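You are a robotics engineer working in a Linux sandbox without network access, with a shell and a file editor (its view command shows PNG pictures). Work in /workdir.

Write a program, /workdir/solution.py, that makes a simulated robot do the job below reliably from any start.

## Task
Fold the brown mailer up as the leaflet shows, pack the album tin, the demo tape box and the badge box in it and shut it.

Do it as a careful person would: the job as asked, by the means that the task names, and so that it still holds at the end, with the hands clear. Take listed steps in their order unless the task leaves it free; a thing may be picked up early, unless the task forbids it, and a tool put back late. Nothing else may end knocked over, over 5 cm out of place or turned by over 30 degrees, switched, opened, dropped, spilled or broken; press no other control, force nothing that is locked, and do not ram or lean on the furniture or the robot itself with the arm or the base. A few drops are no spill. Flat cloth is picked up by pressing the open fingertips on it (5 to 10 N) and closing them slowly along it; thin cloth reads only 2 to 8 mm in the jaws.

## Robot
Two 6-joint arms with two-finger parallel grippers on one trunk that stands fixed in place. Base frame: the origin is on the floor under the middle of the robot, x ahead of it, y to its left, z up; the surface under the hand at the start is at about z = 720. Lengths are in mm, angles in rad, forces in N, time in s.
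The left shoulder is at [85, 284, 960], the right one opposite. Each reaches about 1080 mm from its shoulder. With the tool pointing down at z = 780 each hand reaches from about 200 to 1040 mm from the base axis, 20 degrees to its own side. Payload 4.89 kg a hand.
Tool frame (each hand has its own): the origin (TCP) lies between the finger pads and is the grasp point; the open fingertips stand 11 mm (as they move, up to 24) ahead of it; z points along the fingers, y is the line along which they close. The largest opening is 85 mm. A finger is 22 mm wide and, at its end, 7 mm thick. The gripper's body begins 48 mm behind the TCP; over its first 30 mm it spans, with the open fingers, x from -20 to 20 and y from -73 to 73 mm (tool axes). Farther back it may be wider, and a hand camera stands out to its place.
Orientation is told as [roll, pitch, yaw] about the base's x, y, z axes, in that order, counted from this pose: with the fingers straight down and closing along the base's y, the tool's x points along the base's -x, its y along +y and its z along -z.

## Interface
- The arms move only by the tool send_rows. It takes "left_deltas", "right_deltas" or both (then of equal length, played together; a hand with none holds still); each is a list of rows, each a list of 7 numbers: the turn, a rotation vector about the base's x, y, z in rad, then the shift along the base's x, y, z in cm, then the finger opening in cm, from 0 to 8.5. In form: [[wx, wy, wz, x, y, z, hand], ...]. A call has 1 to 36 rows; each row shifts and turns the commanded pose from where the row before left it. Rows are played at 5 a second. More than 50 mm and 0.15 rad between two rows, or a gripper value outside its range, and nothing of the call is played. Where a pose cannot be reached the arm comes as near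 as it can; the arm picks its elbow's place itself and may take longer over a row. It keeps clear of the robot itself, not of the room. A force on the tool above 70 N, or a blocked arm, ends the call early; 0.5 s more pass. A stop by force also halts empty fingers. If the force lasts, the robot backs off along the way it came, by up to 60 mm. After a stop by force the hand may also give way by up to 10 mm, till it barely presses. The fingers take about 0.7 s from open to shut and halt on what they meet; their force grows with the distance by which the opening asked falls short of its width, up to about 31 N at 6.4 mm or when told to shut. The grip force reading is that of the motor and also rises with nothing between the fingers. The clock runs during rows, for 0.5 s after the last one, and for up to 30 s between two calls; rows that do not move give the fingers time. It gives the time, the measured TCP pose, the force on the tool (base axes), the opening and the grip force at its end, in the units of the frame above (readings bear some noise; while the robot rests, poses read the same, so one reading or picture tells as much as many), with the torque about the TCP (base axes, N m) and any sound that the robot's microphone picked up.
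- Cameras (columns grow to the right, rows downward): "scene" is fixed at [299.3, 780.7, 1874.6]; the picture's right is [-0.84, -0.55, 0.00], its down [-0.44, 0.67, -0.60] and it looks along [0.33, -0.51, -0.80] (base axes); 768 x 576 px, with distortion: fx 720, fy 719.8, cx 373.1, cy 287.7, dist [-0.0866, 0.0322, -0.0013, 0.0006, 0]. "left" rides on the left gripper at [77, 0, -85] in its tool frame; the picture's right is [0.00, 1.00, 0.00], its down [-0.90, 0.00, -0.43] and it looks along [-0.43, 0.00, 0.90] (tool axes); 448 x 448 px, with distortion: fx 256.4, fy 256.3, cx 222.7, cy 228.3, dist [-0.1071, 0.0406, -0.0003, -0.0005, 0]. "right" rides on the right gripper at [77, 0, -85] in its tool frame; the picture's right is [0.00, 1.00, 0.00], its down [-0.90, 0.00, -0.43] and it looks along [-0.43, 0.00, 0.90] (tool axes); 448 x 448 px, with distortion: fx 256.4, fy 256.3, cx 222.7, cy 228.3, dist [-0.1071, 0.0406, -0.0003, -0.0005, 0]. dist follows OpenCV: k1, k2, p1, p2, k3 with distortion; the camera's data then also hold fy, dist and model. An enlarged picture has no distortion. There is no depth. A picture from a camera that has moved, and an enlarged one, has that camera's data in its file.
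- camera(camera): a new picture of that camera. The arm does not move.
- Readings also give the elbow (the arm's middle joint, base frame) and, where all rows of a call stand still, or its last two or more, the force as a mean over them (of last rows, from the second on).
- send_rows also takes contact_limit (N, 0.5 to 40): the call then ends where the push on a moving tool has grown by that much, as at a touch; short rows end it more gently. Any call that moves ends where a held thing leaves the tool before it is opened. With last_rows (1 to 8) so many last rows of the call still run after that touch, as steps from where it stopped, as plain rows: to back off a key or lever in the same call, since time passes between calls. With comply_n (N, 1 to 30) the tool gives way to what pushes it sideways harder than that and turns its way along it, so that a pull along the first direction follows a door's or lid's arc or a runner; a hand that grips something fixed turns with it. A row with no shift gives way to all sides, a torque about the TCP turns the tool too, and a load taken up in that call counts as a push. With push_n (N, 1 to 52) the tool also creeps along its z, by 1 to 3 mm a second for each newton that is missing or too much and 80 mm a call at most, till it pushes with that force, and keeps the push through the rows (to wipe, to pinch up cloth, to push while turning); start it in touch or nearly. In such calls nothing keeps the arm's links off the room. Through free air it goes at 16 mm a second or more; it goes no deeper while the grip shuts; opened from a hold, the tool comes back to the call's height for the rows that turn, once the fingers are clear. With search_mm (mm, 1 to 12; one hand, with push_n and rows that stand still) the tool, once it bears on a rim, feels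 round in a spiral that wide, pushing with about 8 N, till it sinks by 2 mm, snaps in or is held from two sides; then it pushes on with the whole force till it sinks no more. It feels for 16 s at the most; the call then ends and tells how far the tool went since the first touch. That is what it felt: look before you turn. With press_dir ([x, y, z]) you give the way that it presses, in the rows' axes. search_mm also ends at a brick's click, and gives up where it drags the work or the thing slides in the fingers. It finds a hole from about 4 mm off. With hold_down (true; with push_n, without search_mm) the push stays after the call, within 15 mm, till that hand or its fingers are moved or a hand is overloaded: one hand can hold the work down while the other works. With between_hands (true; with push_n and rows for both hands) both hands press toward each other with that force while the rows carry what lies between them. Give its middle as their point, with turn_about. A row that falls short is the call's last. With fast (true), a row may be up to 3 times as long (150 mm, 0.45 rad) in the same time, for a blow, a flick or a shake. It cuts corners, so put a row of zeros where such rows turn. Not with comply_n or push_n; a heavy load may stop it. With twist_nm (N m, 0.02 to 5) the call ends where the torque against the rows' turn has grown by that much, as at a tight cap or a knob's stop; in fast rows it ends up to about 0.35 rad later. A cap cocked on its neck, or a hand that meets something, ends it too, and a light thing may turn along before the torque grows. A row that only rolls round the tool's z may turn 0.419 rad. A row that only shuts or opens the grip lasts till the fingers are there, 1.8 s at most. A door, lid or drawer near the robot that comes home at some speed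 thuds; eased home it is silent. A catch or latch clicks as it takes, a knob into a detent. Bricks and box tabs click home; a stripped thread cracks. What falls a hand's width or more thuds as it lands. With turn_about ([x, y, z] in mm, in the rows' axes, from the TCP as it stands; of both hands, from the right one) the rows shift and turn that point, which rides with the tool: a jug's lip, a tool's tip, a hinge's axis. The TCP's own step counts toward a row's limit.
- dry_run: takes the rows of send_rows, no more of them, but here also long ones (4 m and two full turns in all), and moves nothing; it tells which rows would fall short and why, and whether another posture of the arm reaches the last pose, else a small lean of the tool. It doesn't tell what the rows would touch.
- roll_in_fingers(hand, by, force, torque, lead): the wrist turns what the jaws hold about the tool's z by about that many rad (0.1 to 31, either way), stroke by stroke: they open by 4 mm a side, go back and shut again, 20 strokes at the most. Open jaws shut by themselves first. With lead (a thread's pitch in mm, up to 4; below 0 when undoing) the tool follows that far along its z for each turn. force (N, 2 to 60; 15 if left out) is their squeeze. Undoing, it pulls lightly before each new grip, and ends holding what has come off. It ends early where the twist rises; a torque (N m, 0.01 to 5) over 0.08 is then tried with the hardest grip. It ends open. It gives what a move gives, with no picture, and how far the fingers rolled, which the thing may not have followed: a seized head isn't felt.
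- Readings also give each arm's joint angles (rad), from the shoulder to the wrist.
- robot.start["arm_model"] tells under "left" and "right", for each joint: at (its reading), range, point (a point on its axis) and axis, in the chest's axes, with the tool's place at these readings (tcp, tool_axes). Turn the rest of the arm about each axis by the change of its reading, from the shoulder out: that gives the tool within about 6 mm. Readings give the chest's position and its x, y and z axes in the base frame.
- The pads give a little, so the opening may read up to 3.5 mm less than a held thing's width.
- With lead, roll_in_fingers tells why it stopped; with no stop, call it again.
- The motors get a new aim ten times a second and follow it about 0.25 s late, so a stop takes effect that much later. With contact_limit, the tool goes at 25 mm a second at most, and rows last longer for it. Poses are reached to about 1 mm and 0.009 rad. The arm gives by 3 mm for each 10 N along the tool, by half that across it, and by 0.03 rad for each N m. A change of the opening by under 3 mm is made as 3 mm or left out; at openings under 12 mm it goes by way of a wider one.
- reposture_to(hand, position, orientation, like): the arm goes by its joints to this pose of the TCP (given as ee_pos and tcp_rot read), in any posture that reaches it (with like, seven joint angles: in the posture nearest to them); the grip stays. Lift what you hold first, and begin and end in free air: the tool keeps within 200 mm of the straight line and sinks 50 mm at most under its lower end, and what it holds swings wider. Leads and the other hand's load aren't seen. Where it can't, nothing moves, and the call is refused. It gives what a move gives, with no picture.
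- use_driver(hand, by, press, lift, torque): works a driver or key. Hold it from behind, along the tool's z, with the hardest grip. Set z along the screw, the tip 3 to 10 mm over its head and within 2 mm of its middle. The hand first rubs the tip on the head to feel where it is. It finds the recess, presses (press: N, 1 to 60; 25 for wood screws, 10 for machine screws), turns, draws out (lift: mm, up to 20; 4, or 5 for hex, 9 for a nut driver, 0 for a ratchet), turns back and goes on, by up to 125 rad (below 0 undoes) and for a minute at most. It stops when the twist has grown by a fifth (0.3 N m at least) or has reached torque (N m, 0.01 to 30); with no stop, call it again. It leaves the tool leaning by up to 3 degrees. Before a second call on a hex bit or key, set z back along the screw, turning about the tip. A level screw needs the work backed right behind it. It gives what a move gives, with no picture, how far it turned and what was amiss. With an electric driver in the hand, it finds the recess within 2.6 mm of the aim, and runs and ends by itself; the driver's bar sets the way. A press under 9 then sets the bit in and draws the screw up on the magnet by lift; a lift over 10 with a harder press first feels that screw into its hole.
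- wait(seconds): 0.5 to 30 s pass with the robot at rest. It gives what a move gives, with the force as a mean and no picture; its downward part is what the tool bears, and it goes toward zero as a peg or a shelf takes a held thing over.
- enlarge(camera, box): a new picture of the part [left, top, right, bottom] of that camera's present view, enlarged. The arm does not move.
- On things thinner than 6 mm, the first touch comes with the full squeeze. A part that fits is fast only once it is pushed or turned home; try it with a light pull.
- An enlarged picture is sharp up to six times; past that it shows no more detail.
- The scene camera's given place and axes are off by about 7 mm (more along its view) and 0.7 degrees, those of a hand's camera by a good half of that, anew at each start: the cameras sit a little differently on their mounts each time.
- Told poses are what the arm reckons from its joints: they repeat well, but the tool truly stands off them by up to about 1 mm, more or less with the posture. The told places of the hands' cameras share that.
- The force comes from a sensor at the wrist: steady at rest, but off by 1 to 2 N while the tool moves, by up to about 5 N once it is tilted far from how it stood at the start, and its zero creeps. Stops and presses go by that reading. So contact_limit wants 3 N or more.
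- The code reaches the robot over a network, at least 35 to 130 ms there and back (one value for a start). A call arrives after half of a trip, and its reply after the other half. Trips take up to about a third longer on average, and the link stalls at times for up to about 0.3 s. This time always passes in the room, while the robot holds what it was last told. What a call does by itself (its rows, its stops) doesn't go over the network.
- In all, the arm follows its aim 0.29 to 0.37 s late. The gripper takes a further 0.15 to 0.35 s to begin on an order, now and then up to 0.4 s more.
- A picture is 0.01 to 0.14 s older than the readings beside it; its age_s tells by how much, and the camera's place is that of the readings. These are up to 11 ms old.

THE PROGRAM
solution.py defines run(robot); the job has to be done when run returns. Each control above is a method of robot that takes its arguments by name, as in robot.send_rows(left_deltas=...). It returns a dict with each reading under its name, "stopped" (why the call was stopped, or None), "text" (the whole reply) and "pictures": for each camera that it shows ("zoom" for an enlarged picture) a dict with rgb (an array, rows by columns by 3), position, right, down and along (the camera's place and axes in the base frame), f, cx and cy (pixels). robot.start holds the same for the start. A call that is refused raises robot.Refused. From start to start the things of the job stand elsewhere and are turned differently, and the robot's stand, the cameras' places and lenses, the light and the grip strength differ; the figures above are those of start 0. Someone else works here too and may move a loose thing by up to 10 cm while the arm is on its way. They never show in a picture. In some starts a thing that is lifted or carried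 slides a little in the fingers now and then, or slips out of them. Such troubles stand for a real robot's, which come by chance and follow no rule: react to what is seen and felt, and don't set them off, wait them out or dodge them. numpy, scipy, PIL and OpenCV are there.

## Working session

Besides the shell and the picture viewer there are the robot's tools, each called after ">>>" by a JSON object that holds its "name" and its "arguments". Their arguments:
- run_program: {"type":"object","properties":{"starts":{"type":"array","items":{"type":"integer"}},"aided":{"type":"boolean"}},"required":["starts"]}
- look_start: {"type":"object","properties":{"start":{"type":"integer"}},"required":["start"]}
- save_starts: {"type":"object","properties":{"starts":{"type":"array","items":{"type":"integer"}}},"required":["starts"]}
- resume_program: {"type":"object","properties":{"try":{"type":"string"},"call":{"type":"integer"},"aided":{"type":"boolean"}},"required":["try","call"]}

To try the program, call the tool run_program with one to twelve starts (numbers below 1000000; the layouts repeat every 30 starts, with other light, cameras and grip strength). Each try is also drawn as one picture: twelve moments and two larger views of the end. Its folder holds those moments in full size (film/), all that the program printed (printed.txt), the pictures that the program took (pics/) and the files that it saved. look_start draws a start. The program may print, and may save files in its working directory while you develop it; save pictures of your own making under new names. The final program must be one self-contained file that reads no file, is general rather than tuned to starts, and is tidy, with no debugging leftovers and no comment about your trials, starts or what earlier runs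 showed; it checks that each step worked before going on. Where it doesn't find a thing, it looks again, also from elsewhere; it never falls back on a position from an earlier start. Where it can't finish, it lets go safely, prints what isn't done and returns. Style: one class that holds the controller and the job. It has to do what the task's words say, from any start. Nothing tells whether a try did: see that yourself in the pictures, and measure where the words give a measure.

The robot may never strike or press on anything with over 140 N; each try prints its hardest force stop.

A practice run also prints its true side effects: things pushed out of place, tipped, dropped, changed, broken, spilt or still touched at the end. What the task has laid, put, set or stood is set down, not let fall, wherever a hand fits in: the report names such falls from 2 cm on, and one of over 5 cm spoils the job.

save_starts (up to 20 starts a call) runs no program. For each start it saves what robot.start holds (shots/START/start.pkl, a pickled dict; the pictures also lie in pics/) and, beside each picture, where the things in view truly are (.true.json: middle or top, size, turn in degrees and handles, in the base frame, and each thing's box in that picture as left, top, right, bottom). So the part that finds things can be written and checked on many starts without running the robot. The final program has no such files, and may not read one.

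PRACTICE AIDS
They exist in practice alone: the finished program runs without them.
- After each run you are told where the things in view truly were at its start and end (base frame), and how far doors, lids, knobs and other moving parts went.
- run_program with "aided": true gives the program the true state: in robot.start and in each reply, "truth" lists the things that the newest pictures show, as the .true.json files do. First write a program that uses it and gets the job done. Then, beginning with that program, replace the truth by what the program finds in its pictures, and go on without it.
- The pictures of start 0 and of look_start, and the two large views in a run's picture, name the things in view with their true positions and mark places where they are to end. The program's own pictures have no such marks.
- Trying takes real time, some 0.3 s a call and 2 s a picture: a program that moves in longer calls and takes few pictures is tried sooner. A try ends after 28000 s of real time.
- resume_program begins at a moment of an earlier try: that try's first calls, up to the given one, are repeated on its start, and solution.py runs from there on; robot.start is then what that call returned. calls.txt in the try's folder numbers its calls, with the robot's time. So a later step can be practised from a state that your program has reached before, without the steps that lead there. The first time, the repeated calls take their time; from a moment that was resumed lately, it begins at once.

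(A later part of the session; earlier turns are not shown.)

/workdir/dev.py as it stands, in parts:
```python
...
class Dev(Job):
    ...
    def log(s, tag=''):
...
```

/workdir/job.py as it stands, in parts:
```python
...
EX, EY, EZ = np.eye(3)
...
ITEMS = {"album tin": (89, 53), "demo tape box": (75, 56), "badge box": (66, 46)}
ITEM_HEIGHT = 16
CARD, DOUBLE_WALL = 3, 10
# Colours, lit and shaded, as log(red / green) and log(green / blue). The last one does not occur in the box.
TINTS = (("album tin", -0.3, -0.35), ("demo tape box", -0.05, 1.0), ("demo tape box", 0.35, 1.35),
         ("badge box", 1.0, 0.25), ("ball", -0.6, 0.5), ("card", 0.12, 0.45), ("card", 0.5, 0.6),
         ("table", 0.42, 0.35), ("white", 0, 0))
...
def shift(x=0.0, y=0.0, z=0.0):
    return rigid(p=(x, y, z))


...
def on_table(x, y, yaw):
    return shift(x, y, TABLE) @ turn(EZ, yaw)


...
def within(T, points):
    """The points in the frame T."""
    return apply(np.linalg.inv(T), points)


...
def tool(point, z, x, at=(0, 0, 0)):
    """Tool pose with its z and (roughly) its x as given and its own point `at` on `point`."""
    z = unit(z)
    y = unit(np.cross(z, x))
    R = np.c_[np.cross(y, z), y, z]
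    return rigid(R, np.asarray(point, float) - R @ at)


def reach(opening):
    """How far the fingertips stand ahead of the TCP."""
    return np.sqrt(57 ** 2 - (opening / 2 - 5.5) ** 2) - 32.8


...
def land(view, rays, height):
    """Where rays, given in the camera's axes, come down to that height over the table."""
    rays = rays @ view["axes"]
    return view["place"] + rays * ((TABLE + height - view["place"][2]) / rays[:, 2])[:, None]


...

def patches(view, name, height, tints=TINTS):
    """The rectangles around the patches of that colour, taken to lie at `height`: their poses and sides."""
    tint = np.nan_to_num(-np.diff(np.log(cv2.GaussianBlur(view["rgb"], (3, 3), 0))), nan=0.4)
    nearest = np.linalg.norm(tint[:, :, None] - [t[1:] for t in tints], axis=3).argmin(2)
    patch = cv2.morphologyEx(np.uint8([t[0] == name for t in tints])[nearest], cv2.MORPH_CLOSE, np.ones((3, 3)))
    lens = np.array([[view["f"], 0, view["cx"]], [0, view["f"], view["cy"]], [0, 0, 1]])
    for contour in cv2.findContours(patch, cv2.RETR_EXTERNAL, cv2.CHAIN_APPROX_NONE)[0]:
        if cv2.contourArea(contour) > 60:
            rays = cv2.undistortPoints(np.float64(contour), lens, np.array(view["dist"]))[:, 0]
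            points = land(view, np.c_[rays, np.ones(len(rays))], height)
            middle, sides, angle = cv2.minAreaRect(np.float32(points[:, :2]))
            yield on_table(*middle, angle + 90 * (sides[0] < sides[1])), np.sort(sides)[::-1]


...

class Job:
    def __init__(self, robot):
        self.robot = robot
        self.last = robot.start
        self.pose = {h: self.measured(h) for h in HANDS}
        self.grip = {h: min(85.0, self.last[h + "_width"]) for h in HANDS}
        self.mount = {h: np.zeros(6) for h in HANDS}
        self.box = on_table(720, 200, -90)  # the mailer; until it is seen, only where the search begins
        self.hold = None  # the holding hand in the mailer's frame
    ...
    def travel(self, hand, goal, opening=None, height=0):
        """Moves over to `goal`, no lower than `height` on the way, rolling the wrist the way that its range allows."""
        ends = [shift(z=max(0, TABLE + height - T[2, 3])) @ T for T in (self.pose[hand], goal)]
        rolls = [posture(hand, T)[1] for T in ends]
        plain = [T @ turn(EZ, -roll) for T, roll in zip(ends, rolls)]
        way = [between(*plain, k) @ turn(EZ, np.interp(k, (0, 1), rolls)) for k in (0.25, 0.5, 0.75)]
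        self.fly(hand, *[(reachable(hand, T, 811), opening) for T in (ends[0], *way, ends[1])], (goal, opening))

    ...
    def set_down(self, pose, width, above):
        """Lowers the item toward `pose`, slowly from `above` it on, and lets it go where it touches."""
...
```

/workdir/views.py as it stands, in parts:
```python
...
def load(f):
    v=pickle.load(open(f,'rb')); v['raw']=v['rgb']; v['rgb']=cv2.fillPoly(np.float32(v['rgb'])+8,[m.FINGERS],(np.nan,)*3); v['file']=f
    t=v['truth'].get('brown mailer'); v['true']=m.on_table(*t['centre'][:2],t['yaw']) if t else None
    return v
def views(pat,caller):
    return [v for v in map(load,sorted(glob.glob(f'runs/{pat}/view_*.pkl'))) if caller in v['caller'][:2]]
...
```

```bash
cd /workdir; sed -n 800,1146p job.py
```

```text
        clear = stick(60, (70, 0, 30))
        self.fly("right", clear, *[stick(a) for a in (60, 80, 94, 94, 60)], clear)
        self.log("front rest")

    def feel_ears(self, hand):
        """Whether the jaws find both ears of a side standing where its wall is to come."""
        self.travel(hand, self.box @ shift(y=-17) @ self.astride(hand, 105), 40, 105)
        found = []
        for y in (-17, 12):
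            self.go(hand, (self.box @ shift(y=y) @ self.astride(hand, 62), None))
            found.append(self.pinch(hand, CARD))
            self.go(hand, (None, 40), (None, None))
        self.fly(hand, (self.box @ self.astride(hand, 110), None))
        self.log("felt")
        return all(found)

    def fold_side(self, hand, pivot):
        """Lifts the side flap, rolls it over the ears between the two fingertips and seats it."""
        s, holder = SIDE[hand], OTHER[hand]

        def jaws(out, height, slope, opening):
            """The edge of the fingertip that works the inner wall at that place, the tool sloping inward."""
            T = tool((s * out, 0, height), (-s * cos(slope), 0, -sin(slope)), -EY)
            upper = np.sign(T[:3, 1] @ (-s, 0, 1))
            return self.box @ T @ shift(0, -upper * opening / 2, -reach(opening)), opening

        def wedge(bend):
            """One fingertip on the outer wall and one on the inner wall, which is bent over by `bend`."""
            inner = np.array([93.2, 74.7]) + 6.3 * np.array([-sin(bend / 2), cos(bend / 2)])
            inner += np.interp(bend, (80, 140), (46, 60)) * np.array([-sin(bend), cos(bend)])
            inner += 1.5 * np.array([cos(bend), sin(bend)])
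            inner[1] = max(inner[1], np.interp(bend, (156, 180), (19, 22)))
            span = inner - (94.7, np.interp(bend, (0, 80, 140, 160, 180), (43, 27, 15, 16, 21.5)))
            inner[0] -= np.interp(bend, (50, 90), (-1, 1.5))
            return jaws(*inner, max(22, np.degrees(np.arctan2(-span[0], span[1]))), min(85, np.linalg.norm(span)))

        clicks = self.clicks
        self.travel(hand, self.box @ tool((s * 230, 0, 140), -EZ, -EY), 0)
        tipped = self.box @ turn(EY, -s * np.degrees(95 / (250 + pivot)), (-s * pivot, 0, 0))
        self.move({holder: [self.carry(tipped)], hand: [jaws(275, 70, 33, 0)]})
        self.go(hand, jaws(275, 34, 33, 0), jaws(220, 34, 33, 0))
        self.log("under")
        rising = [jaws(205, 55, 33, 0), jaws(175, 90, 26, 0), jaws(145, 116, 22, 0)]
        self.move({holder: [self.carry(self.box)], hand: rising}, step=20)
        self.go(hand, *[jaws(145, 116, 22, opening) for opening in (20, 40, 60, 85, 85)])
        self.log("opened")
        self.go(hand, *[wedge(bend) for bend in range(6, 151, 6)], step=15)
        self.log("bend 150")
        for start in (150, 160, 170):
            self.go(hand, *[wedge(start + more) for more in (2.5, 5, 7.5, 10)])
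            self.log(f"bend {start + 10}")
        if not self.squeeze(hand):
            self.let_go(hand, 60, 110)
            self.regain(holder)
            return False
        self.insist(f"the {hand} wall's tabs do not click home", self.seat, hand, clicks)
        return True

    def squeeze(self, hand):
        """Shuts the double wall. Where the tabs stand on the floor, rocking the jaws drags the inner wall up."""
        s, upright = SIDE[hand], self.pose[hand]
        rocked = turn(s * self.box[:3, 1], 7, apply(self.box, (s * 94.7, 0, 21))) @ upright
        for _ in range(5):
            if self.pinch(hand, DOUBLE_WALL) or self.last[hand + "_width"] < DOUBLE_WALL:
                break
            self.go(hand, (rocked, None), (rocked, None), (upright, None), spin=0.05)
        return self.holds(hand, DOUBLE_WALL)

    @staticmethod
    def astride(hand, height):
        return tool((SIDE[hand] * 90.3, 0, height), -EZ, -EY)

    def seat(self, hand, clicks):
        """Pushes the double wall's tabs home with the palm. Tells whether they have clicked since that count."""
        self.go(hand, (None, 15))
        self.go(hand, (self.box @ self.astride(hand, 33), None))
        self.go(hand, (None, 0))
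        self.go(hand, (self.box @ self.astride(hand, 17), None), step=6)
        self.log("palm")
        self.go(hand, (self.box @ self.astride(hand, 33), None), (None, 15))
        self.go(hand, (self.box @ self.astride(hand, 18), None), step=3, contact_limit=16)
        self.log("palm open")
        self.fly(hand, (self.box @ self.astride(hand, 45), 20))
        self.log("seated")
        return self.clicks > clicks

    # Packing

    def pack_all(self):
        """Stacks the items in the box, those first that the right hand can take upright."""
        self.gate()
        order = sorted(ITEMS, key=lambda name: name not in self.items or not self.choose_grasp(name, ())[2])
        for level, name in enumerate(order):
            self.pack(name, level)
            self.log("packed")

    def gate(self, opening=None):
        """The right hand's way point between the items and the box, clear of the lid."""
        self.travel("right", self.box @ tool((235, -20, 130), -EZ, -EY), opening)

    def pack(self, name, level):
        """Brings an item into the box. One that lies too far for an upright grip is first put down beside the box."""
        for _ in range(6):
            grasp, width, upright = self.pick(name)
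            self.gate()
            if not self.carries(width):
                self.seek(name)
            elif not upright:
                self.items[name] = rigid(self.items[name][:3, :3], apply(self.box, (200, -10, 0)))
                self.travel("right", shift(z=40) @ self.items[name] @ grasp, None, 90)
                self.set_down(self.items[name] @ grasp, width, 20)
            else:
                self.insist(f"the {name} does not go into the box", self.stow, name, width, level)
                self.gate(85)
                if inside(self.find_box(), name, self.box, level):
                    del self.items[name]
                    return
                self.seek(name)
        raise RuntimeError(f"the {name} does not get into the box")

    def carries(self, width):
        return self.grip["right"] == 0 and self.last["right_width"] > width - 4

    def stow(self, name, width, level):
        """Sets the item down in the box, allowing for how it sits in the fingers. Tells whether the hand is empty."""
        self.find_box()
        self.rest("left", height=290)
        place = self.box @ tool((0, 4, 6), -EZ, -EY, (0, 0, reach(width)))
        self.travel("right", shift(z=100) @ place, None, 130)
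        pose = spot(self.look("right"), name, 111)
        self.seen_item(name, pose)
        if pose is not None and self.carries(width):
            place = place @ shift(x=-within(self.pose["right"], pose[:3, 3])[0])
            self.go("right", (shift(z=100) @ place, None))
        above = 25 + 22 * level
        if self.carries(width) and self.go("right", (shift(z=above) @ place, None), step=5, contact_limit=6):
            self.lift("right", 80)
            self.gate()
            return False
        self.set_down(place, width, above)
        return True

    def choose_grasp(self, name, failed):
        """The best pinch for the right hand: its pose in the item's frame, its width and whether it is upright."""
        item, size = self.items[name], ITEMS[name]
        others = {other: pose for other, pose in self.items.items() if other != name}
        body = np.array([(0, -55, -40), (0, 55, -40), (0, -45, -75), (0, 45, -75), CAMERA,
                         (0, 0, -130), (0, 0, -190), (0, 0, -250)])
        girth = np.array([20, 20, 22, 22, 24, 42, 42, 55])
        choices = []
        ways = product(range(4), range(0, 51, 10), (0, -12, 12, -22, 22), (-1, 1), (0, 1))
        for quarter, tilt, skew, camera, short in ways:
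            length, width = size[::-1] if quarter % 2 else size
            if width + 0.8 * abs(skew) > 76 or (camera < 0 and tilt > 20) or (not tilt and (skew or short)):
                continue
            tip = (-short * (length / 2 - 16) + 8 * sin(tilt), 0, 3 + 11 * sin(tilt))
            z = (sin(tilt), 0, -cos(tilt))
            grasp = turn(EZ, 90 * quarter + skew) @ tool(tip, z, camera * EX, (0, 0, reach(width)))
            T = item @ grasp
            stretch, roll = posture("right", T)
            cost = tilt + abs(skew) + 8 * short + (width - size[1]) + abs(roll) / 20
            cost += 20 * max(0, stretch - 804) + 20 * max(0, abs(roll) - 160)
            cost += 25 * sum(abs(T[:3, 1] @ earlier[:3, 1]) > 0.9 for earlier in failed)
            points = np.array([apply(shift(z=z) @ T, body) for z in (0, 50, 100)])
            gap = np.minimum(box_gap(within(self.box, points), (0, 0, 38), (95, 63, 38)),
                             box_gap(within(self.box, points), (0, 85, 165), (146, 25, 95)))
            if self.ball is not None:
                gap = np.minimum(gap, box_gap(points, self.ball, (25, 25, 50)))
            cost += 3 * max(0, 8 - (gap - girth).min())
            fingers = apply(T, [(x, y * (width / 2 + 14), reach(width)) for x in (-11, 11) for y in (-1, 1)])
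            for other, pose in others.items():
                room = box_gap(within(pose, fingers), (0, 0, 0), (*np.divide(ITEMS[other], 2), 20)).min()
                cost += 5 * max(0, 8 - room)
            choices.append((cost, grasp, width, not tilt))
        return min(choices, key=lambda choice: choice[0])[1:]

    def aside(self, T):
        """The pose moved out to the right, till the hand passes the lid."""
        x, y, _ = within(self.box, T[:3, 3])
        return shift(*(self.box[:3, 0] * (max(0, 270 - x) if y > 10 else 0))) @ T

    def pick(self, name):
        """Looks at the item from just over it, grips it and lifts it. Gives what choose_grasp gave."""
        failed = []
        for _ in range(8):
            if name not in self.items:
                self.seek(name)
            grasp, width, upright = self.choose_grasp(name, failed)
            over = shift(z=70) @ self.items[name] @ grasp
            self.travel("right", self.aside(over), 85, 130)
            self.fly("right", (over, None))
            pose = spot(self.look("right"), name)
            self.seen_item(name, pose)
            if pose is not None:
                pose = pose @ turn(EZ, 180 * (pose[:3, 0] @ self.items[name][:3, 0] < 0))
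                stayed, self.items[name] = near(pose, self.items[name], 15, 10), pose
                if stayed and self.take(pose @ grasp, width, upright):
                    return grasp, width, upright
                failed = [*failed, pose @ grasp] if stayed else []
            else:
                self.go("right", (self.aside(over), None))
                self.seek(name)
        raise RuntimeError(f"the {name} cannot be gripped")

    def seek(self, name):
        self.need(self.survey([name]), f"the {name} is not to be seen")
        self.gate()

    def take(self, grip, width, upright):
        """Comes down on an item, grips and lifts it, and tells whether it is held. A leaning grip may sit askew."""
        opening, askew = (min(85, width + 18), 4) if upright else (85, 14)
        self.go("right", (shift(z=50) @ grip, opening), (shift(z=22) @ grip, None))
        if not self.go("right", (grip, None), step=5, contact_limit=6):
            self.go("right", (None, 0))
            self.log("gripped")
        if not self.carries(width) or self.last["right_width"] > width + askew:
            self.go("right", (None, opening))
        over = reachable("right", shift(z=100) @ grip, 811)
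        self.go("right", (over, None), (self.aside(over), None), step=30)
        self.log("lifted")
        return self.carries(width)

    def set_down(self, pose, width, above):
        """Lowers the item toward `pose`, slowly from `above` it on, and lets it go where it touches."""
        if self.carries(width):
            self.go("right", (shift(z=above) @ pose, None))
            self.go("right", (shift(z=-8) @ pose, None), step=4, contact_limit=4)
            self.log("set")
        self.go("right", (None, min(85, max(width, self.last["right_width"]) + 14)))
        self.lift("right", 110)

    # The lid

    def fold_lid(self):
        self.insist("the tuck flap cannot be bent", self.bend_flap)
        for hand in ("right", "left"):
            self.insist(f"the {hand} wing does not fold", self.fold_wing, hand)

    def bend_flap(self):
        """The right hand holds the box by its wall while the left one bends the tuck flap over."""
        self.rest("left", height=290)
        hold = self.box @ shift(y=-28) @ self.astride("right", 55)
        self.travel("right", shift(z=60) @ hold, 60)
        bent = not self.go("right", (hold, None), contact_limit=6) and self.pinch("right", DOUBLE_WALL)
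        if bent:
            if self.take_flap("left", 78, 6):
                over = ((76, 25), (70, 45), (62, 65), (55, 85), (50, 102), (48, 116), (48, 116))
                relaxing = ((56, 95), (66, 72), (75, 54))
                self.go("left", *[(self.flap_grip("left", *angles), None) for angles in (*over, *relaxing)])
                self.log("flap rest")
            bent = self.holds("left", CARD)
            self.let_go("left", 60, 90)
        self.let_go("right", 40, 70)
        self.rest("right", 0)
        self.find_box()
        return bent

    def flap_grip(self, hand, lean, angle):
        s = SIDE[hand]
        return self.box @ flap(lean, angle) @ tool((s * 25, 298, 1.5), (-s * sin(28), -cos(28), 0), s * EX)

    def take_flap(self, hand, lean, angle):
        grip = self.flap_grip(hand, lean, angle)
        self.travel(hand, grip @ shift(z=-75), 75, 200)
        self.go(hand, (grip, None))
        return self.pinch(hand, CARD)

    def fold_wing(self, hand):
        """The other hand holds the lid by its flap while this one bends the wing over."""
        s, holder = SIDE[hand], OTHER[hand]

        def stick(angle, off=(0, 0, 0)):
            T = turn((0, -s, 0), angle, (82.2 * s, 0, 1.5))
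            skew = np.interp(angle, (0, 180), (-5, 35))
            z = (-s * cos(28) * cos(skew), -sin(28), -cos(28) * sin(skew))
            return self.box @ lid(89, 75) @ shift(*off) @ poke(apply(T, (s * 126, 189, 0)), -T[:3, 2], z, EZ), 0

        self.rest("left", 0, 290)
        held = self.take_flap(holder, 75, 54)
        if held:
            self.travel(hand, *stick(-20, (s * 80, 20, 0)), 150)
            self.go(hand, *[stick(a) for a in (*range(-20, 141, 20), 155, 170, 177, 181, 181)])
            self.log("wing")
            self.go(hand, *[stick(a) for a in (160, 135, 110, 80)], stick(80, (s * 80, 20, 0)))
            self.log("wing rest")
            self.rest(hand)
        self.let_go(holder, 60, 90)
        self.rest("right", 0)
        view = self.find_box()
        return held and not shows(view, FLAT_WINGS[s * FLAT_WINGS[:, 0, 0] > 0], self.box @ lid(89, 77))

    def shut(self):
        self.crease_lid()
        self.insist("the lid does not stay shut", self.tuck)

    def crease_lid(self):
        """Bends the lid over with upright fingertips on its fold to the flap, where they do not push the box along."""
        def tip(lean, height=0):
            T = flap(lean, np.interp(lean, (77, 120), (56, 66)))
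            fold, edge = apply(T, (0, 254, 1.5)), apply(T, (0, 272, 0))
            y = np.interp(lean, (110, 135), (edge[1] + 11, fold[1] - 4))
            return self.box @ tool((-10, y, max(edge[2], fold[2] + 2) + height), -EZ, -EY, (0, 0, reach(0))), 0

        self.travel("left", *tip(66, 25), 270)
        self.go("left", *[tip(lean) for lean in (*range(70, 167, 6), *range(158, 125, -8))], tip(126, 50))
        self.log("forward (128,56)")

    def tuck(self):
        """The left hand steers the flap in while the right one backs the box; then the right one shuts the lid."""
        def backstop(*off):
            z = (-cos(42) * cos(24), -cos(42) * sin(24), -sin(42))
            return self.box @ shift(*off) @ poke((25, 64, 35), EY, z, -EY), 0

        def wedge(lean, angle, away=0):
            """One fingertip on the lid and one on the flap."""
            radius = np.interp(lean, (148, 157), (43, 38))
            on_lid = apply(flap(lean, 0), (-10, 254 - radius, 0))
            on_flap = apply(flap(lean, angle), (-10, 254 + radius, 0))
            opening = np.linalg.norm(on_lid - on_flap)
            T = tool((on_lid + on_flap) / 2, np.cross(on_lid - on_flap, EX), -EX, (0, 0, reach(opening) + away))
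            return self.box @ T, opening

        def stick(lean, down=0):
            T = lid(90, lean)
            return self.box @ shift(z=-down) @ poke(apply(T, (52, 228, 0)), -T[:3, 2], (-0.55, 0, -0.85), -EY), 0

        self.go("right", backstop(60, 25, 70), backstop(10, 15, 15), backstop())
        self.travel("left", *wedge(128, 56, 45))
        self.go("left", wedge(130, 58))
        bending = ((134, 72), (138, 86), (140, 100), (141, 114), (141, 114))
        entering = ((147, 114), (152, 112), (157, 108))
        for way in (bending, entering):
            self.go("left", *[wedge(*angles) for angles in way], step=8, spin=0.07)
            self.log(f"bent {way[-1]}")
        self.go("right", backstop(10, 15, 15), backstop(50, 20, 110), stick(145), stick(153), stick(159))
        self.let_go("left", self.grip["left"] + 10, 70)
        self.log("left")
        self.go("right", *[stick(lean) for lean in range(162, 178, 3)])
        self.log("lowered")
        self.go("right", stick(180, 3), step=2, contact_limit=15)
        self.log(f"pressed {self.last['right_ee_pos']}")
        self.lift("right", 90)
        self.rest("right")
        view = self.look_from("left", self.box @ tool((0, 45, 290), -EZ, -EY), 250)
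        self.log("shut")
        return self.locate(view, RIM) and shows(view, SHUT_LID, self.box) and shows(view, FRONT_RIM, self.box, 0.4)
```

```bash
cd /workdir; cat t22.py; cat exp_drop.py; cat mk.sh; cat exp_full.py; cat dev.py; ls runs | tail -5
```

```text
import sys,glob,numpy as np,views,job as m
from job import *
from multiprocessing import Pool
def pat(view,name,height,tints=TINTS):
    tint = np.nan_to_num(-np.diff(np.log(cv2.GaussianBlur(view["rgb"], (3, 3), 0))), nan=0.4)
    nearest = np.linalg.norm(tint[:, :, None] - [t[1:] for t in tints], axis=3).argmin(2)
    patch = cv2.morphologyEx(np.uint8([t[0] == name for t in tints])[nearest], cv2.MORPH_CLOSE, np.ones((3, 3)))
    lens = np.array([[view["f"], 0, view["cx"]], [0, view["f"], view["cy"]], [0, 0, 1]])
    for contour in cv2.findContours(patch, cv2.RETR_EXTERNAL, cv2.CHAIN_APPROX_NONE)[0]:
        if cv2.contourArea(contour) > 60:
            rays = cv2.undistortPoints(np.float64(contour), lens, np.array(view["dist"]))[:, 0]
            points = land(view, np.c_[rays, np.ones(len(rays))], height)
            middle, sides, angle = cv2.minAreaRect(np.float32(points[:, :2]))
            M=cv2.drawContours(np.zeros_like(patch),[contour],0,1,-1)>0
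            yield on_table(*middle, angle + 90 * (sides[0] < sides[1])), np.sort(sides)[::-1], cv2.contourArea(np.float32(points[:,:2]))/max(1,np.prod(sides)), patch[M].mean(), np.nanmean(view['rgb'][M])
def one(f):
    v=views.load(f); out=[]
    if v['hand']!='right' or not {'survey','pick'}&set(v['caller'][:2]): return None
    for pose,sides,a,b,c in pat(v,'white',8):
        eye=within(pose,v['place'])-8*EZ
        e=sides-ITEMS['album tin']-16*np.abs(eye[:2])/eye[2]
        if np.abs(e).max()<16 and a*b>0.55: out.append((f[5:],pose[:2,3].round(),e.round(),round(a,2),round(b,2),round(c)))
    return out
if __name__=='__main__':
    R=[r for r in Pool(2).map(one,sorted(glob.glob('runs/0[45]*/view_*.pkl')),8) if r is not None]; print(len(R))
    for r in sorted(sum(R,[]),key=lambda r:-r[3]*r[4])[:22]: print(*r)

DROPS = {(702.0, 146.0): (115, 0), (718.0, 122.0): (92, 0), (693.0, 250.0): (72, 0), (655.0, 257.0): (45, 0), (710.0, 242.0): (72, 1), (730.0, 238.0): (0, 2), (708.0, 174.0): (50, 2), (719.0, 216.0): (150, 1)}
class Exp(Dev):
    drop = None
    def stow(s, name, width, level):
        if s.drop and s.drop[1] == level:
            x, s.drop = s.drop[0], None
            s.find_box(); s.rest("left", height=290)
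            s.travel("right", s.box @ tool((x, 4 - 24 * x / 235, 106), -EZ, -EY, (0, 0, reach(width))), None, 130)
            s.go("right", (None, width + 8)); s.go("right", (None, 0)); s.log(f"DROPPED {name} at {x}")
        return super().stow(name, width, level)
def run(robot):
    j = Exp(robot)
    c = j.truth['brown mailer']['centre']
    for k, v in DROPS.items():
        if np.hypot(k[0] - c[0], k[1] - c[1]) < 2.5: j.drop = v
    print('drop', j.drop)
    j.run()
cat job.py dev.py exp.py > solution.py
if [ -n "$1" ]; then echo "STATE = '$(grep "^$2 " runs/$1*/states.txt | tail -1 | cut -d' ' -f2)'" >> solution.py; else echo "STATE = ''" >> solution.py; fi


def run(robot):
    Dev(robot).run()


import pickle, inspect
CHEAT = False
SHORT = {'front wall':'F','back wall':'B','left front ear':'lfe','right front ear':'rfe','left back ear':'lbe','right back ear':'rbe','left outer wall':'Lo','right outer wall':'Ro','left wall top':'Lt','right wall top':'Rt','left inner wall':'Li','right inner wall':'Ri','lid':'lid','left lid wing':'lw','right lid wing':'rw','tuck flap':'tk'}
class Dev(Job):
    def __init__(s, robot):
        s.truth = {}; s.seen = {}; super().__init__(robot); s.f = open('log.txt', 'w'); s.note(robot.start)
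        s.n = 0
        if STATE:
            for k, v in pickle.loads(bytes.fromhex(STATE)).items(): setattr(s, k, v)
    def note(s, r):
        s.n = getattr(s, 'n', 0) + 1
        for t in r.get('truth', None) or []: s.truth[t['name']] = t
        if r.get('stopped') and hasattr(s, 'f'): print('   STOP', r['stopped'][:150], file=s.f, flush=True)
        if hasattr(s, 'f'):
            for l in r.get('text', '').split('\n'):
                if any(w in l for w in ('sound', 'short', 'heard')): print('   |', l[:150], file=s.f, flush=True)
        return super().note(r)
    def truebox(s):
        t = s.truth['brown mailer']; return shift(t['centre'][0], t['centre'][1], 720) @ turn(EZ, t['yaw'])
    def log(s, tag=''):
        r = s.last; o = f"#{s.n} {tag} t{r['t']:.0f}"; B = getattr(s, 'box', np.eye(4)); Bi = np.linalg.inv(B)
        fm = lambda v: ','.join(f'{x:.0f}' for x in v)
        for h in HANDS:
            T = s.measured(h); F = B[:3, :3].T @ r[h + '_wrist_force']
            e = np.linalg.norm(T[:3, 3] - s.pose[h][:3, 3])
            if np.linalg.norm(F) > 2.5: o += f" {h[0].upper()}F[{fm(F)}]"
            if e > 1.5: o += f" {h[0].upper()}err{e:.0f}"
            if abs(r[h + '_width'] - s.grip[h]) > (2 if s.grip[h] else 3.5) or (s.grip[h] < 30 and .3 < r[h + '_width'] < 2.2): o += f" {h[0].upper()}w{r[h+'_width']:.1f}"
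        for t in r.get('truth', []):
            if t['name'] == 'brown mailer':
                o += f" M[{fm(apply(Bi, t['centre']))}],{t['yaw']:.0f},{t['tilt']}"
            if t['name'] in ITEMS:
                p = apply(Bi, t['centre']).round()
                if np.abs(p - s.seen.get(t['name'], 0)).max() > 1.5: o += f" {t['name'][:5]}[{fm(p)}],{t['yaw']:.0f},{t['tilt']}"; s.seen[t['name']] = p
            k = SHORT.get(t['name'][13:])
            if k and abs(t['now'] - s.seen.get(k, 0)) > 0.9: o += f" {k}={t['now']:.0f}"; s.seen[k] = t['now']
        print(o, file=s.f, flush=True)
        with open('states.txt', 'a') as g: print(s.n, pickle.dumps({k: v for k, v in vars(s).items() if k not in ('robot', 'last', 'f', 'sc')}).hex(), file=g)
    def err(s, pose, t):
        d = within(pose, t['centre']); a = t['yaw'] - np.degrees(np.arctan2(pose[1, 0], pose[0, 0]))
        return f"err[{d[0]:.1f},{d[1]:.1f}] {(a + 90) % 180 - 90:.1f}"
    def seen_pose(s, pose, text):
        t = s.truth.get('brown mailer')
        print(f'   see #{s.n}', pose[:2, 3].round(), text, s.err(pose, t) if t else '', file=s.f, flush=True)
    def seen_item(s, name, pose):
        t = s.truth.get(name)
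        print(f'   item #{s.n}', name, None if pose is None else (pose[:2, 3].round(), s.err(pose, t) if t else ''), file=s.f, flush=True)
    def look(s, hand):
        v = super().look(hand); s.n += 1; s.pics = getattr(s, 'pics', 0) + 1
        import sys
        raw = {k: v[k] for k in v if k != 'rgb'}; raw['rgb'] = np.nan_to_num(v['rgb'] - 8).astype(np.uint8)
        raw.update(box=s.box, truth=dict(s.truth) if 'truth' in s.last else {}, caller=[f.function for f in inspect.stack()[1:5]])
        pickle.dump(raw, open(f'view_{s.n:03d}.pkl', 'wb'))
        return v
    def bad(s, **k):
        return any(not lo <= s.seen.get(n, 0) <= hi for n, (lo, hi) in k.items())
    def shot(s, cam='scene', at=(0, 30, 60), half=170):
        if cam != 'scene': return s.note(s.robot.camera(camera=cam))
        if not hasattr(s, 'sc'):
            s.sc = s.robot.start['pictures'].get('scene') or s.note(s.robot.camera(camera='scene'))['pictures']['scene']
        c = s.sc
        q = np.array([c['right'], c['down'], c['along']]) @ (apply(s.box, at) - c['position'])
        u, v = c['f'] * q[0] / q[2] + c['cx'], c['f'] * q[1] / q[2] + c['cy']; k = half * c['f'] / q[2]
        return s.note(s.robot.enlarge(camera='scene', box=[int(max(0,u - k * 4 / 3)), int(max(0,v - k)), int(min(767,u + k * 4 / 3)), int(min(575,v + k))]))


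055_start65
055_start68
055_start69
055_start70
055_start73
```

```bash
cd /workdir; cp job.py job_055b.py; python3 - <<'E'
s=open('job.py').read()
a=s.index('def patches(view'); b=s.index('class Job:')
new='''def patches(view, name, height, tints=TINTS, plain=False):
    """The rectangles around the patches of that colour, taken to lie at `height`: their poses and sides.

    With `plain`, only patches that are bright and fill their rectangle count.
    """
    tint = np.nan_to_num(-np.diff(np.log(cv2.GaussianBlur(view["rgb"], (3, 3), 0))), nan=0.4)
    nearest = np.linalg.norm(tint[:, :, None] - [t[1:] for t in tints], axis=3).argmin(2)
    patch = cv2.morphologyEx(np.uint8([t[0] == name for t in tints])[nearest], cv2.MORPH_CLOSE, np.ones((3, 3)))
    bright = patch * (np.nan_to_num(view["rgb"][..., 1]) > 110)
    lens = np.array([[view["f"], 0, view["cx"]], [0, view["f"], view["cy"]], [0, 0, 1]])
    for contour in cv2.findContours(patch, cv2.RETR_EXTERNAL, cv2.CHAIN_APPROX_NONE)[0]:
        if cv2.contourArea(contour) > 60:
            rays = cv2.undistortPoints(np.float64(contour), lens, np.array(view["dist"]))[:, 0]
            points = np.float32(land(view, np.c_[rays, np.ones(len(rays))], height)[:, :2])
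            middle, sides, angle = cv2.minAreaRect(points)
            share = bright[cv2.fillPoly(np.zeros_like(patch), [contour], 1) > 0].mean()
            if not plain or share * cv2.contourArea(points) > 0.78 * np.prod(sides):
                yield on_table(*middle, angle + 90 * (sides[0] < sides[1])), np.sort(sides)[::-1]


def faces(view, name, height, tints=TINTS):
    """The patches that may be that item. Upside down, the tin shows its bare metal."""
    yield from patches(view, name, height, tints)
    if name == "album tin":
        yield from patches(view, "white", height, plain=True)


def spot(view, name, height=ITEM_HEIGHT / 2):
    """The pose of that item, with its middle at that height, if the picture shows all of it."""
    best = (14, None)
    for pose, sides in faces(view, name, height):
        eye = within(pose, view["place"]) - height * EZ
        error = np.abs(sides - ITEMS[name] - ITEM_HEIGHT * np.abs(eye[:2]) / eye[2]).max()
        if error < best[0]:
            best = (error, pose)
    return best[1]


def inside(view, name, box, level):
    """Whether the picture shows that item in the box, on top of `level` others."""
    return any(np.all(np.abs(within(box, pose[:3, 3])[:2]) < (70, 45)) and np.prod(sides) > 0.4 * np.prod(ITEMS[name])
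               for pose, sides in faces(view, name, (level + 1) * ITEM_HEIGHT, TINTS[:-1]))


'''
s=s[:a]+new+s[b:]
open('job.py','w').write(s)
E
cat views.py; cat > t23.py <<'E'
import sys,glob,numpy as np,views
import job as N, job_055b as O
from multiprocessing import Pool
def one(f):
    v=views.load(f); out=[]
    if v['hand']=='right':
        h=111 if 'stow' in v['caller'][:1] else 8
        if not {'survey','pick','stow'}&set(v['caller'][:2]): return None
        a,b=O.spot(v,'album tin',h),N.spot(v,'album tin',h)
        if (a is None)!=(b is None) or (a is not None and np.abs(a-b).max()>0.01): out.append((f,v['caller'][:2],None if a is None else a[:2,3].round(),None if b is None else b[:2,3].round()))
    elif 'find_box' in v['caller']:
        for lv in range(3):
            a,b=O.inside(v,'album tin',v['box'],lv),N.inside(v,'album tin',v['box'],lv)
            if a!=b: out.append((f,v['caller'],lv,a,b))
    else: return None
    return out
if __name__=='__main__':
    R=[r for r in Pool(2).map(one,sorted(glob.glob('runs/0[45]*/view_*.pkl')),8) if r is not None]; print(len(R))
    for r in sum(R,[]): print(*r)
E
time python3 t23.py 2>&1 | tail -30
```

```text
import glob,pickle,cv2,numpy as np,job as m
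def load(f):
    v=pickle.load(open(f,'rb')); v['raw']=v['rgb']; v['rgb']=cv2.fillPoly(np.float32(v['rgb'])+8,[m.FINGERS],(np.nan,)*3); v['file']=f
    t=v['truth'].get('brown mailer'); v['true']=m.on_table(*t['centre'][:2],t['yaw']) if t else None
    return v
def views(pat,caller):
    return [v for v in map(load,sorted(glob.glob(f'runs/{pat}/view_*.pkl'))) if caller in v['caller'][:2]]
def top(v,T,h,x=(-130,130),y=(-100,100),k=2):
    X,Y=np.meshgrid(np.arange(x[0],x[1],1/k),np.arange(y[1],y[0],-1/k)); P=m.apply(T,np.dstack([X,Y,np.full(X.shape,h)]))
    return np.nan_to_num(np.dstack([m.sample(dict(v,rgb=v['rgb'][...,[c]*3]),P) for c in (2,1,0)])).clip(0,255).astype(np.uint8)
def mont(ims,cols,name='tmp/m.png'):
    ims=list(ims); ims+=[ims[0]*0]*(-len(ims)%cols); cv2.imwrite(name,np.vstack([np.hstack(ims[i:i+cols]) for i in range(0,len(ims),cols)]))
713
runs/055_start61/view_178.pkl ['look_from', 'survey'] None [604.  28.]
runs/055_start61/view_190.pkl ['look_from', 'survey'] None [601.  32.]
runs/055_start61/view_192.pkl ['look_from', 'survey'] None [600.  33.]
real	2m37.543s
user	4m17.133s
sys	0m52.485s
```

```bash
cd /workdir; python3 - <<'E'
s=open('job.py').read()
s=s.replace("The last one does not occur in the box.","In the box the last one is left out.")
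open('job.py','w').write(s)
s=open('exp_drop.py').read()
s=s.replace('''s.log(f"DROPPED {name} at {x}")
''','''s.log(f"DROPPED {name} at {x}")
            place = s.box @ tool((0, 4, 6), -EZ, -EY, (0, 0, reach(width)))
            s.travel("right", shift(z=100) @ place, None, 130); s.set_down(place, width, 0)
            return True
''')
open('exp_drop.py','w').write(s)
E
cp exp_full.py exp.py; sh mk.sh; (for n in 0 7 13 21 26; do timeout 100 python3 mock.py $n x 2>&1 | tail -4; done)
```

```text
front        t93 grip=15 
The mailer is folded, packed and shut.
box [630. 255.] t 509
front        t95 grip=15 
The mailer is folded, packed and shut.
box [630. 255.] t 518
front        t93 Rz=-16 grip=15 
The mailer is folded, packed and shut.
box [677. 221.] t 507
  File "/workdir/mock.py", line 11, in __init__
    s.start=pickle.load(open(f'shots/{n}/start.pkl','rb')); t=json.load(open(f'shots/{n}/pics/000_scene.true.json'))
                        ~~~~^^^^^^^^^^^^^^^^^^^^^^^^^^^^^
FileNotFoundError: [Errno 2] No such file or directory: 'shots/21/start.pkl'
  File "/workdir/mock.py", line 11, in __init__
    s.start=pickle.load(open(f'shots/{n}/start.pkl','rb')); t=json.load(open(f'shots/{n}/pics/000_scene.true.json'))
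                        ~~~~^^^^^^^^^^^^^^^^^^^^^^^^^^^^^
FileNotFoundError: [Errno 2] No such file or directory: 'shots/26/start.pkl'
```

```bash
cd /workdir; cp job.py job_056.py; cp exp_drop.py exp.py; sh mk.sh; python3 -c "import ast;ast.parse(open('solution.py').read())"
```

```text
(no output)
```

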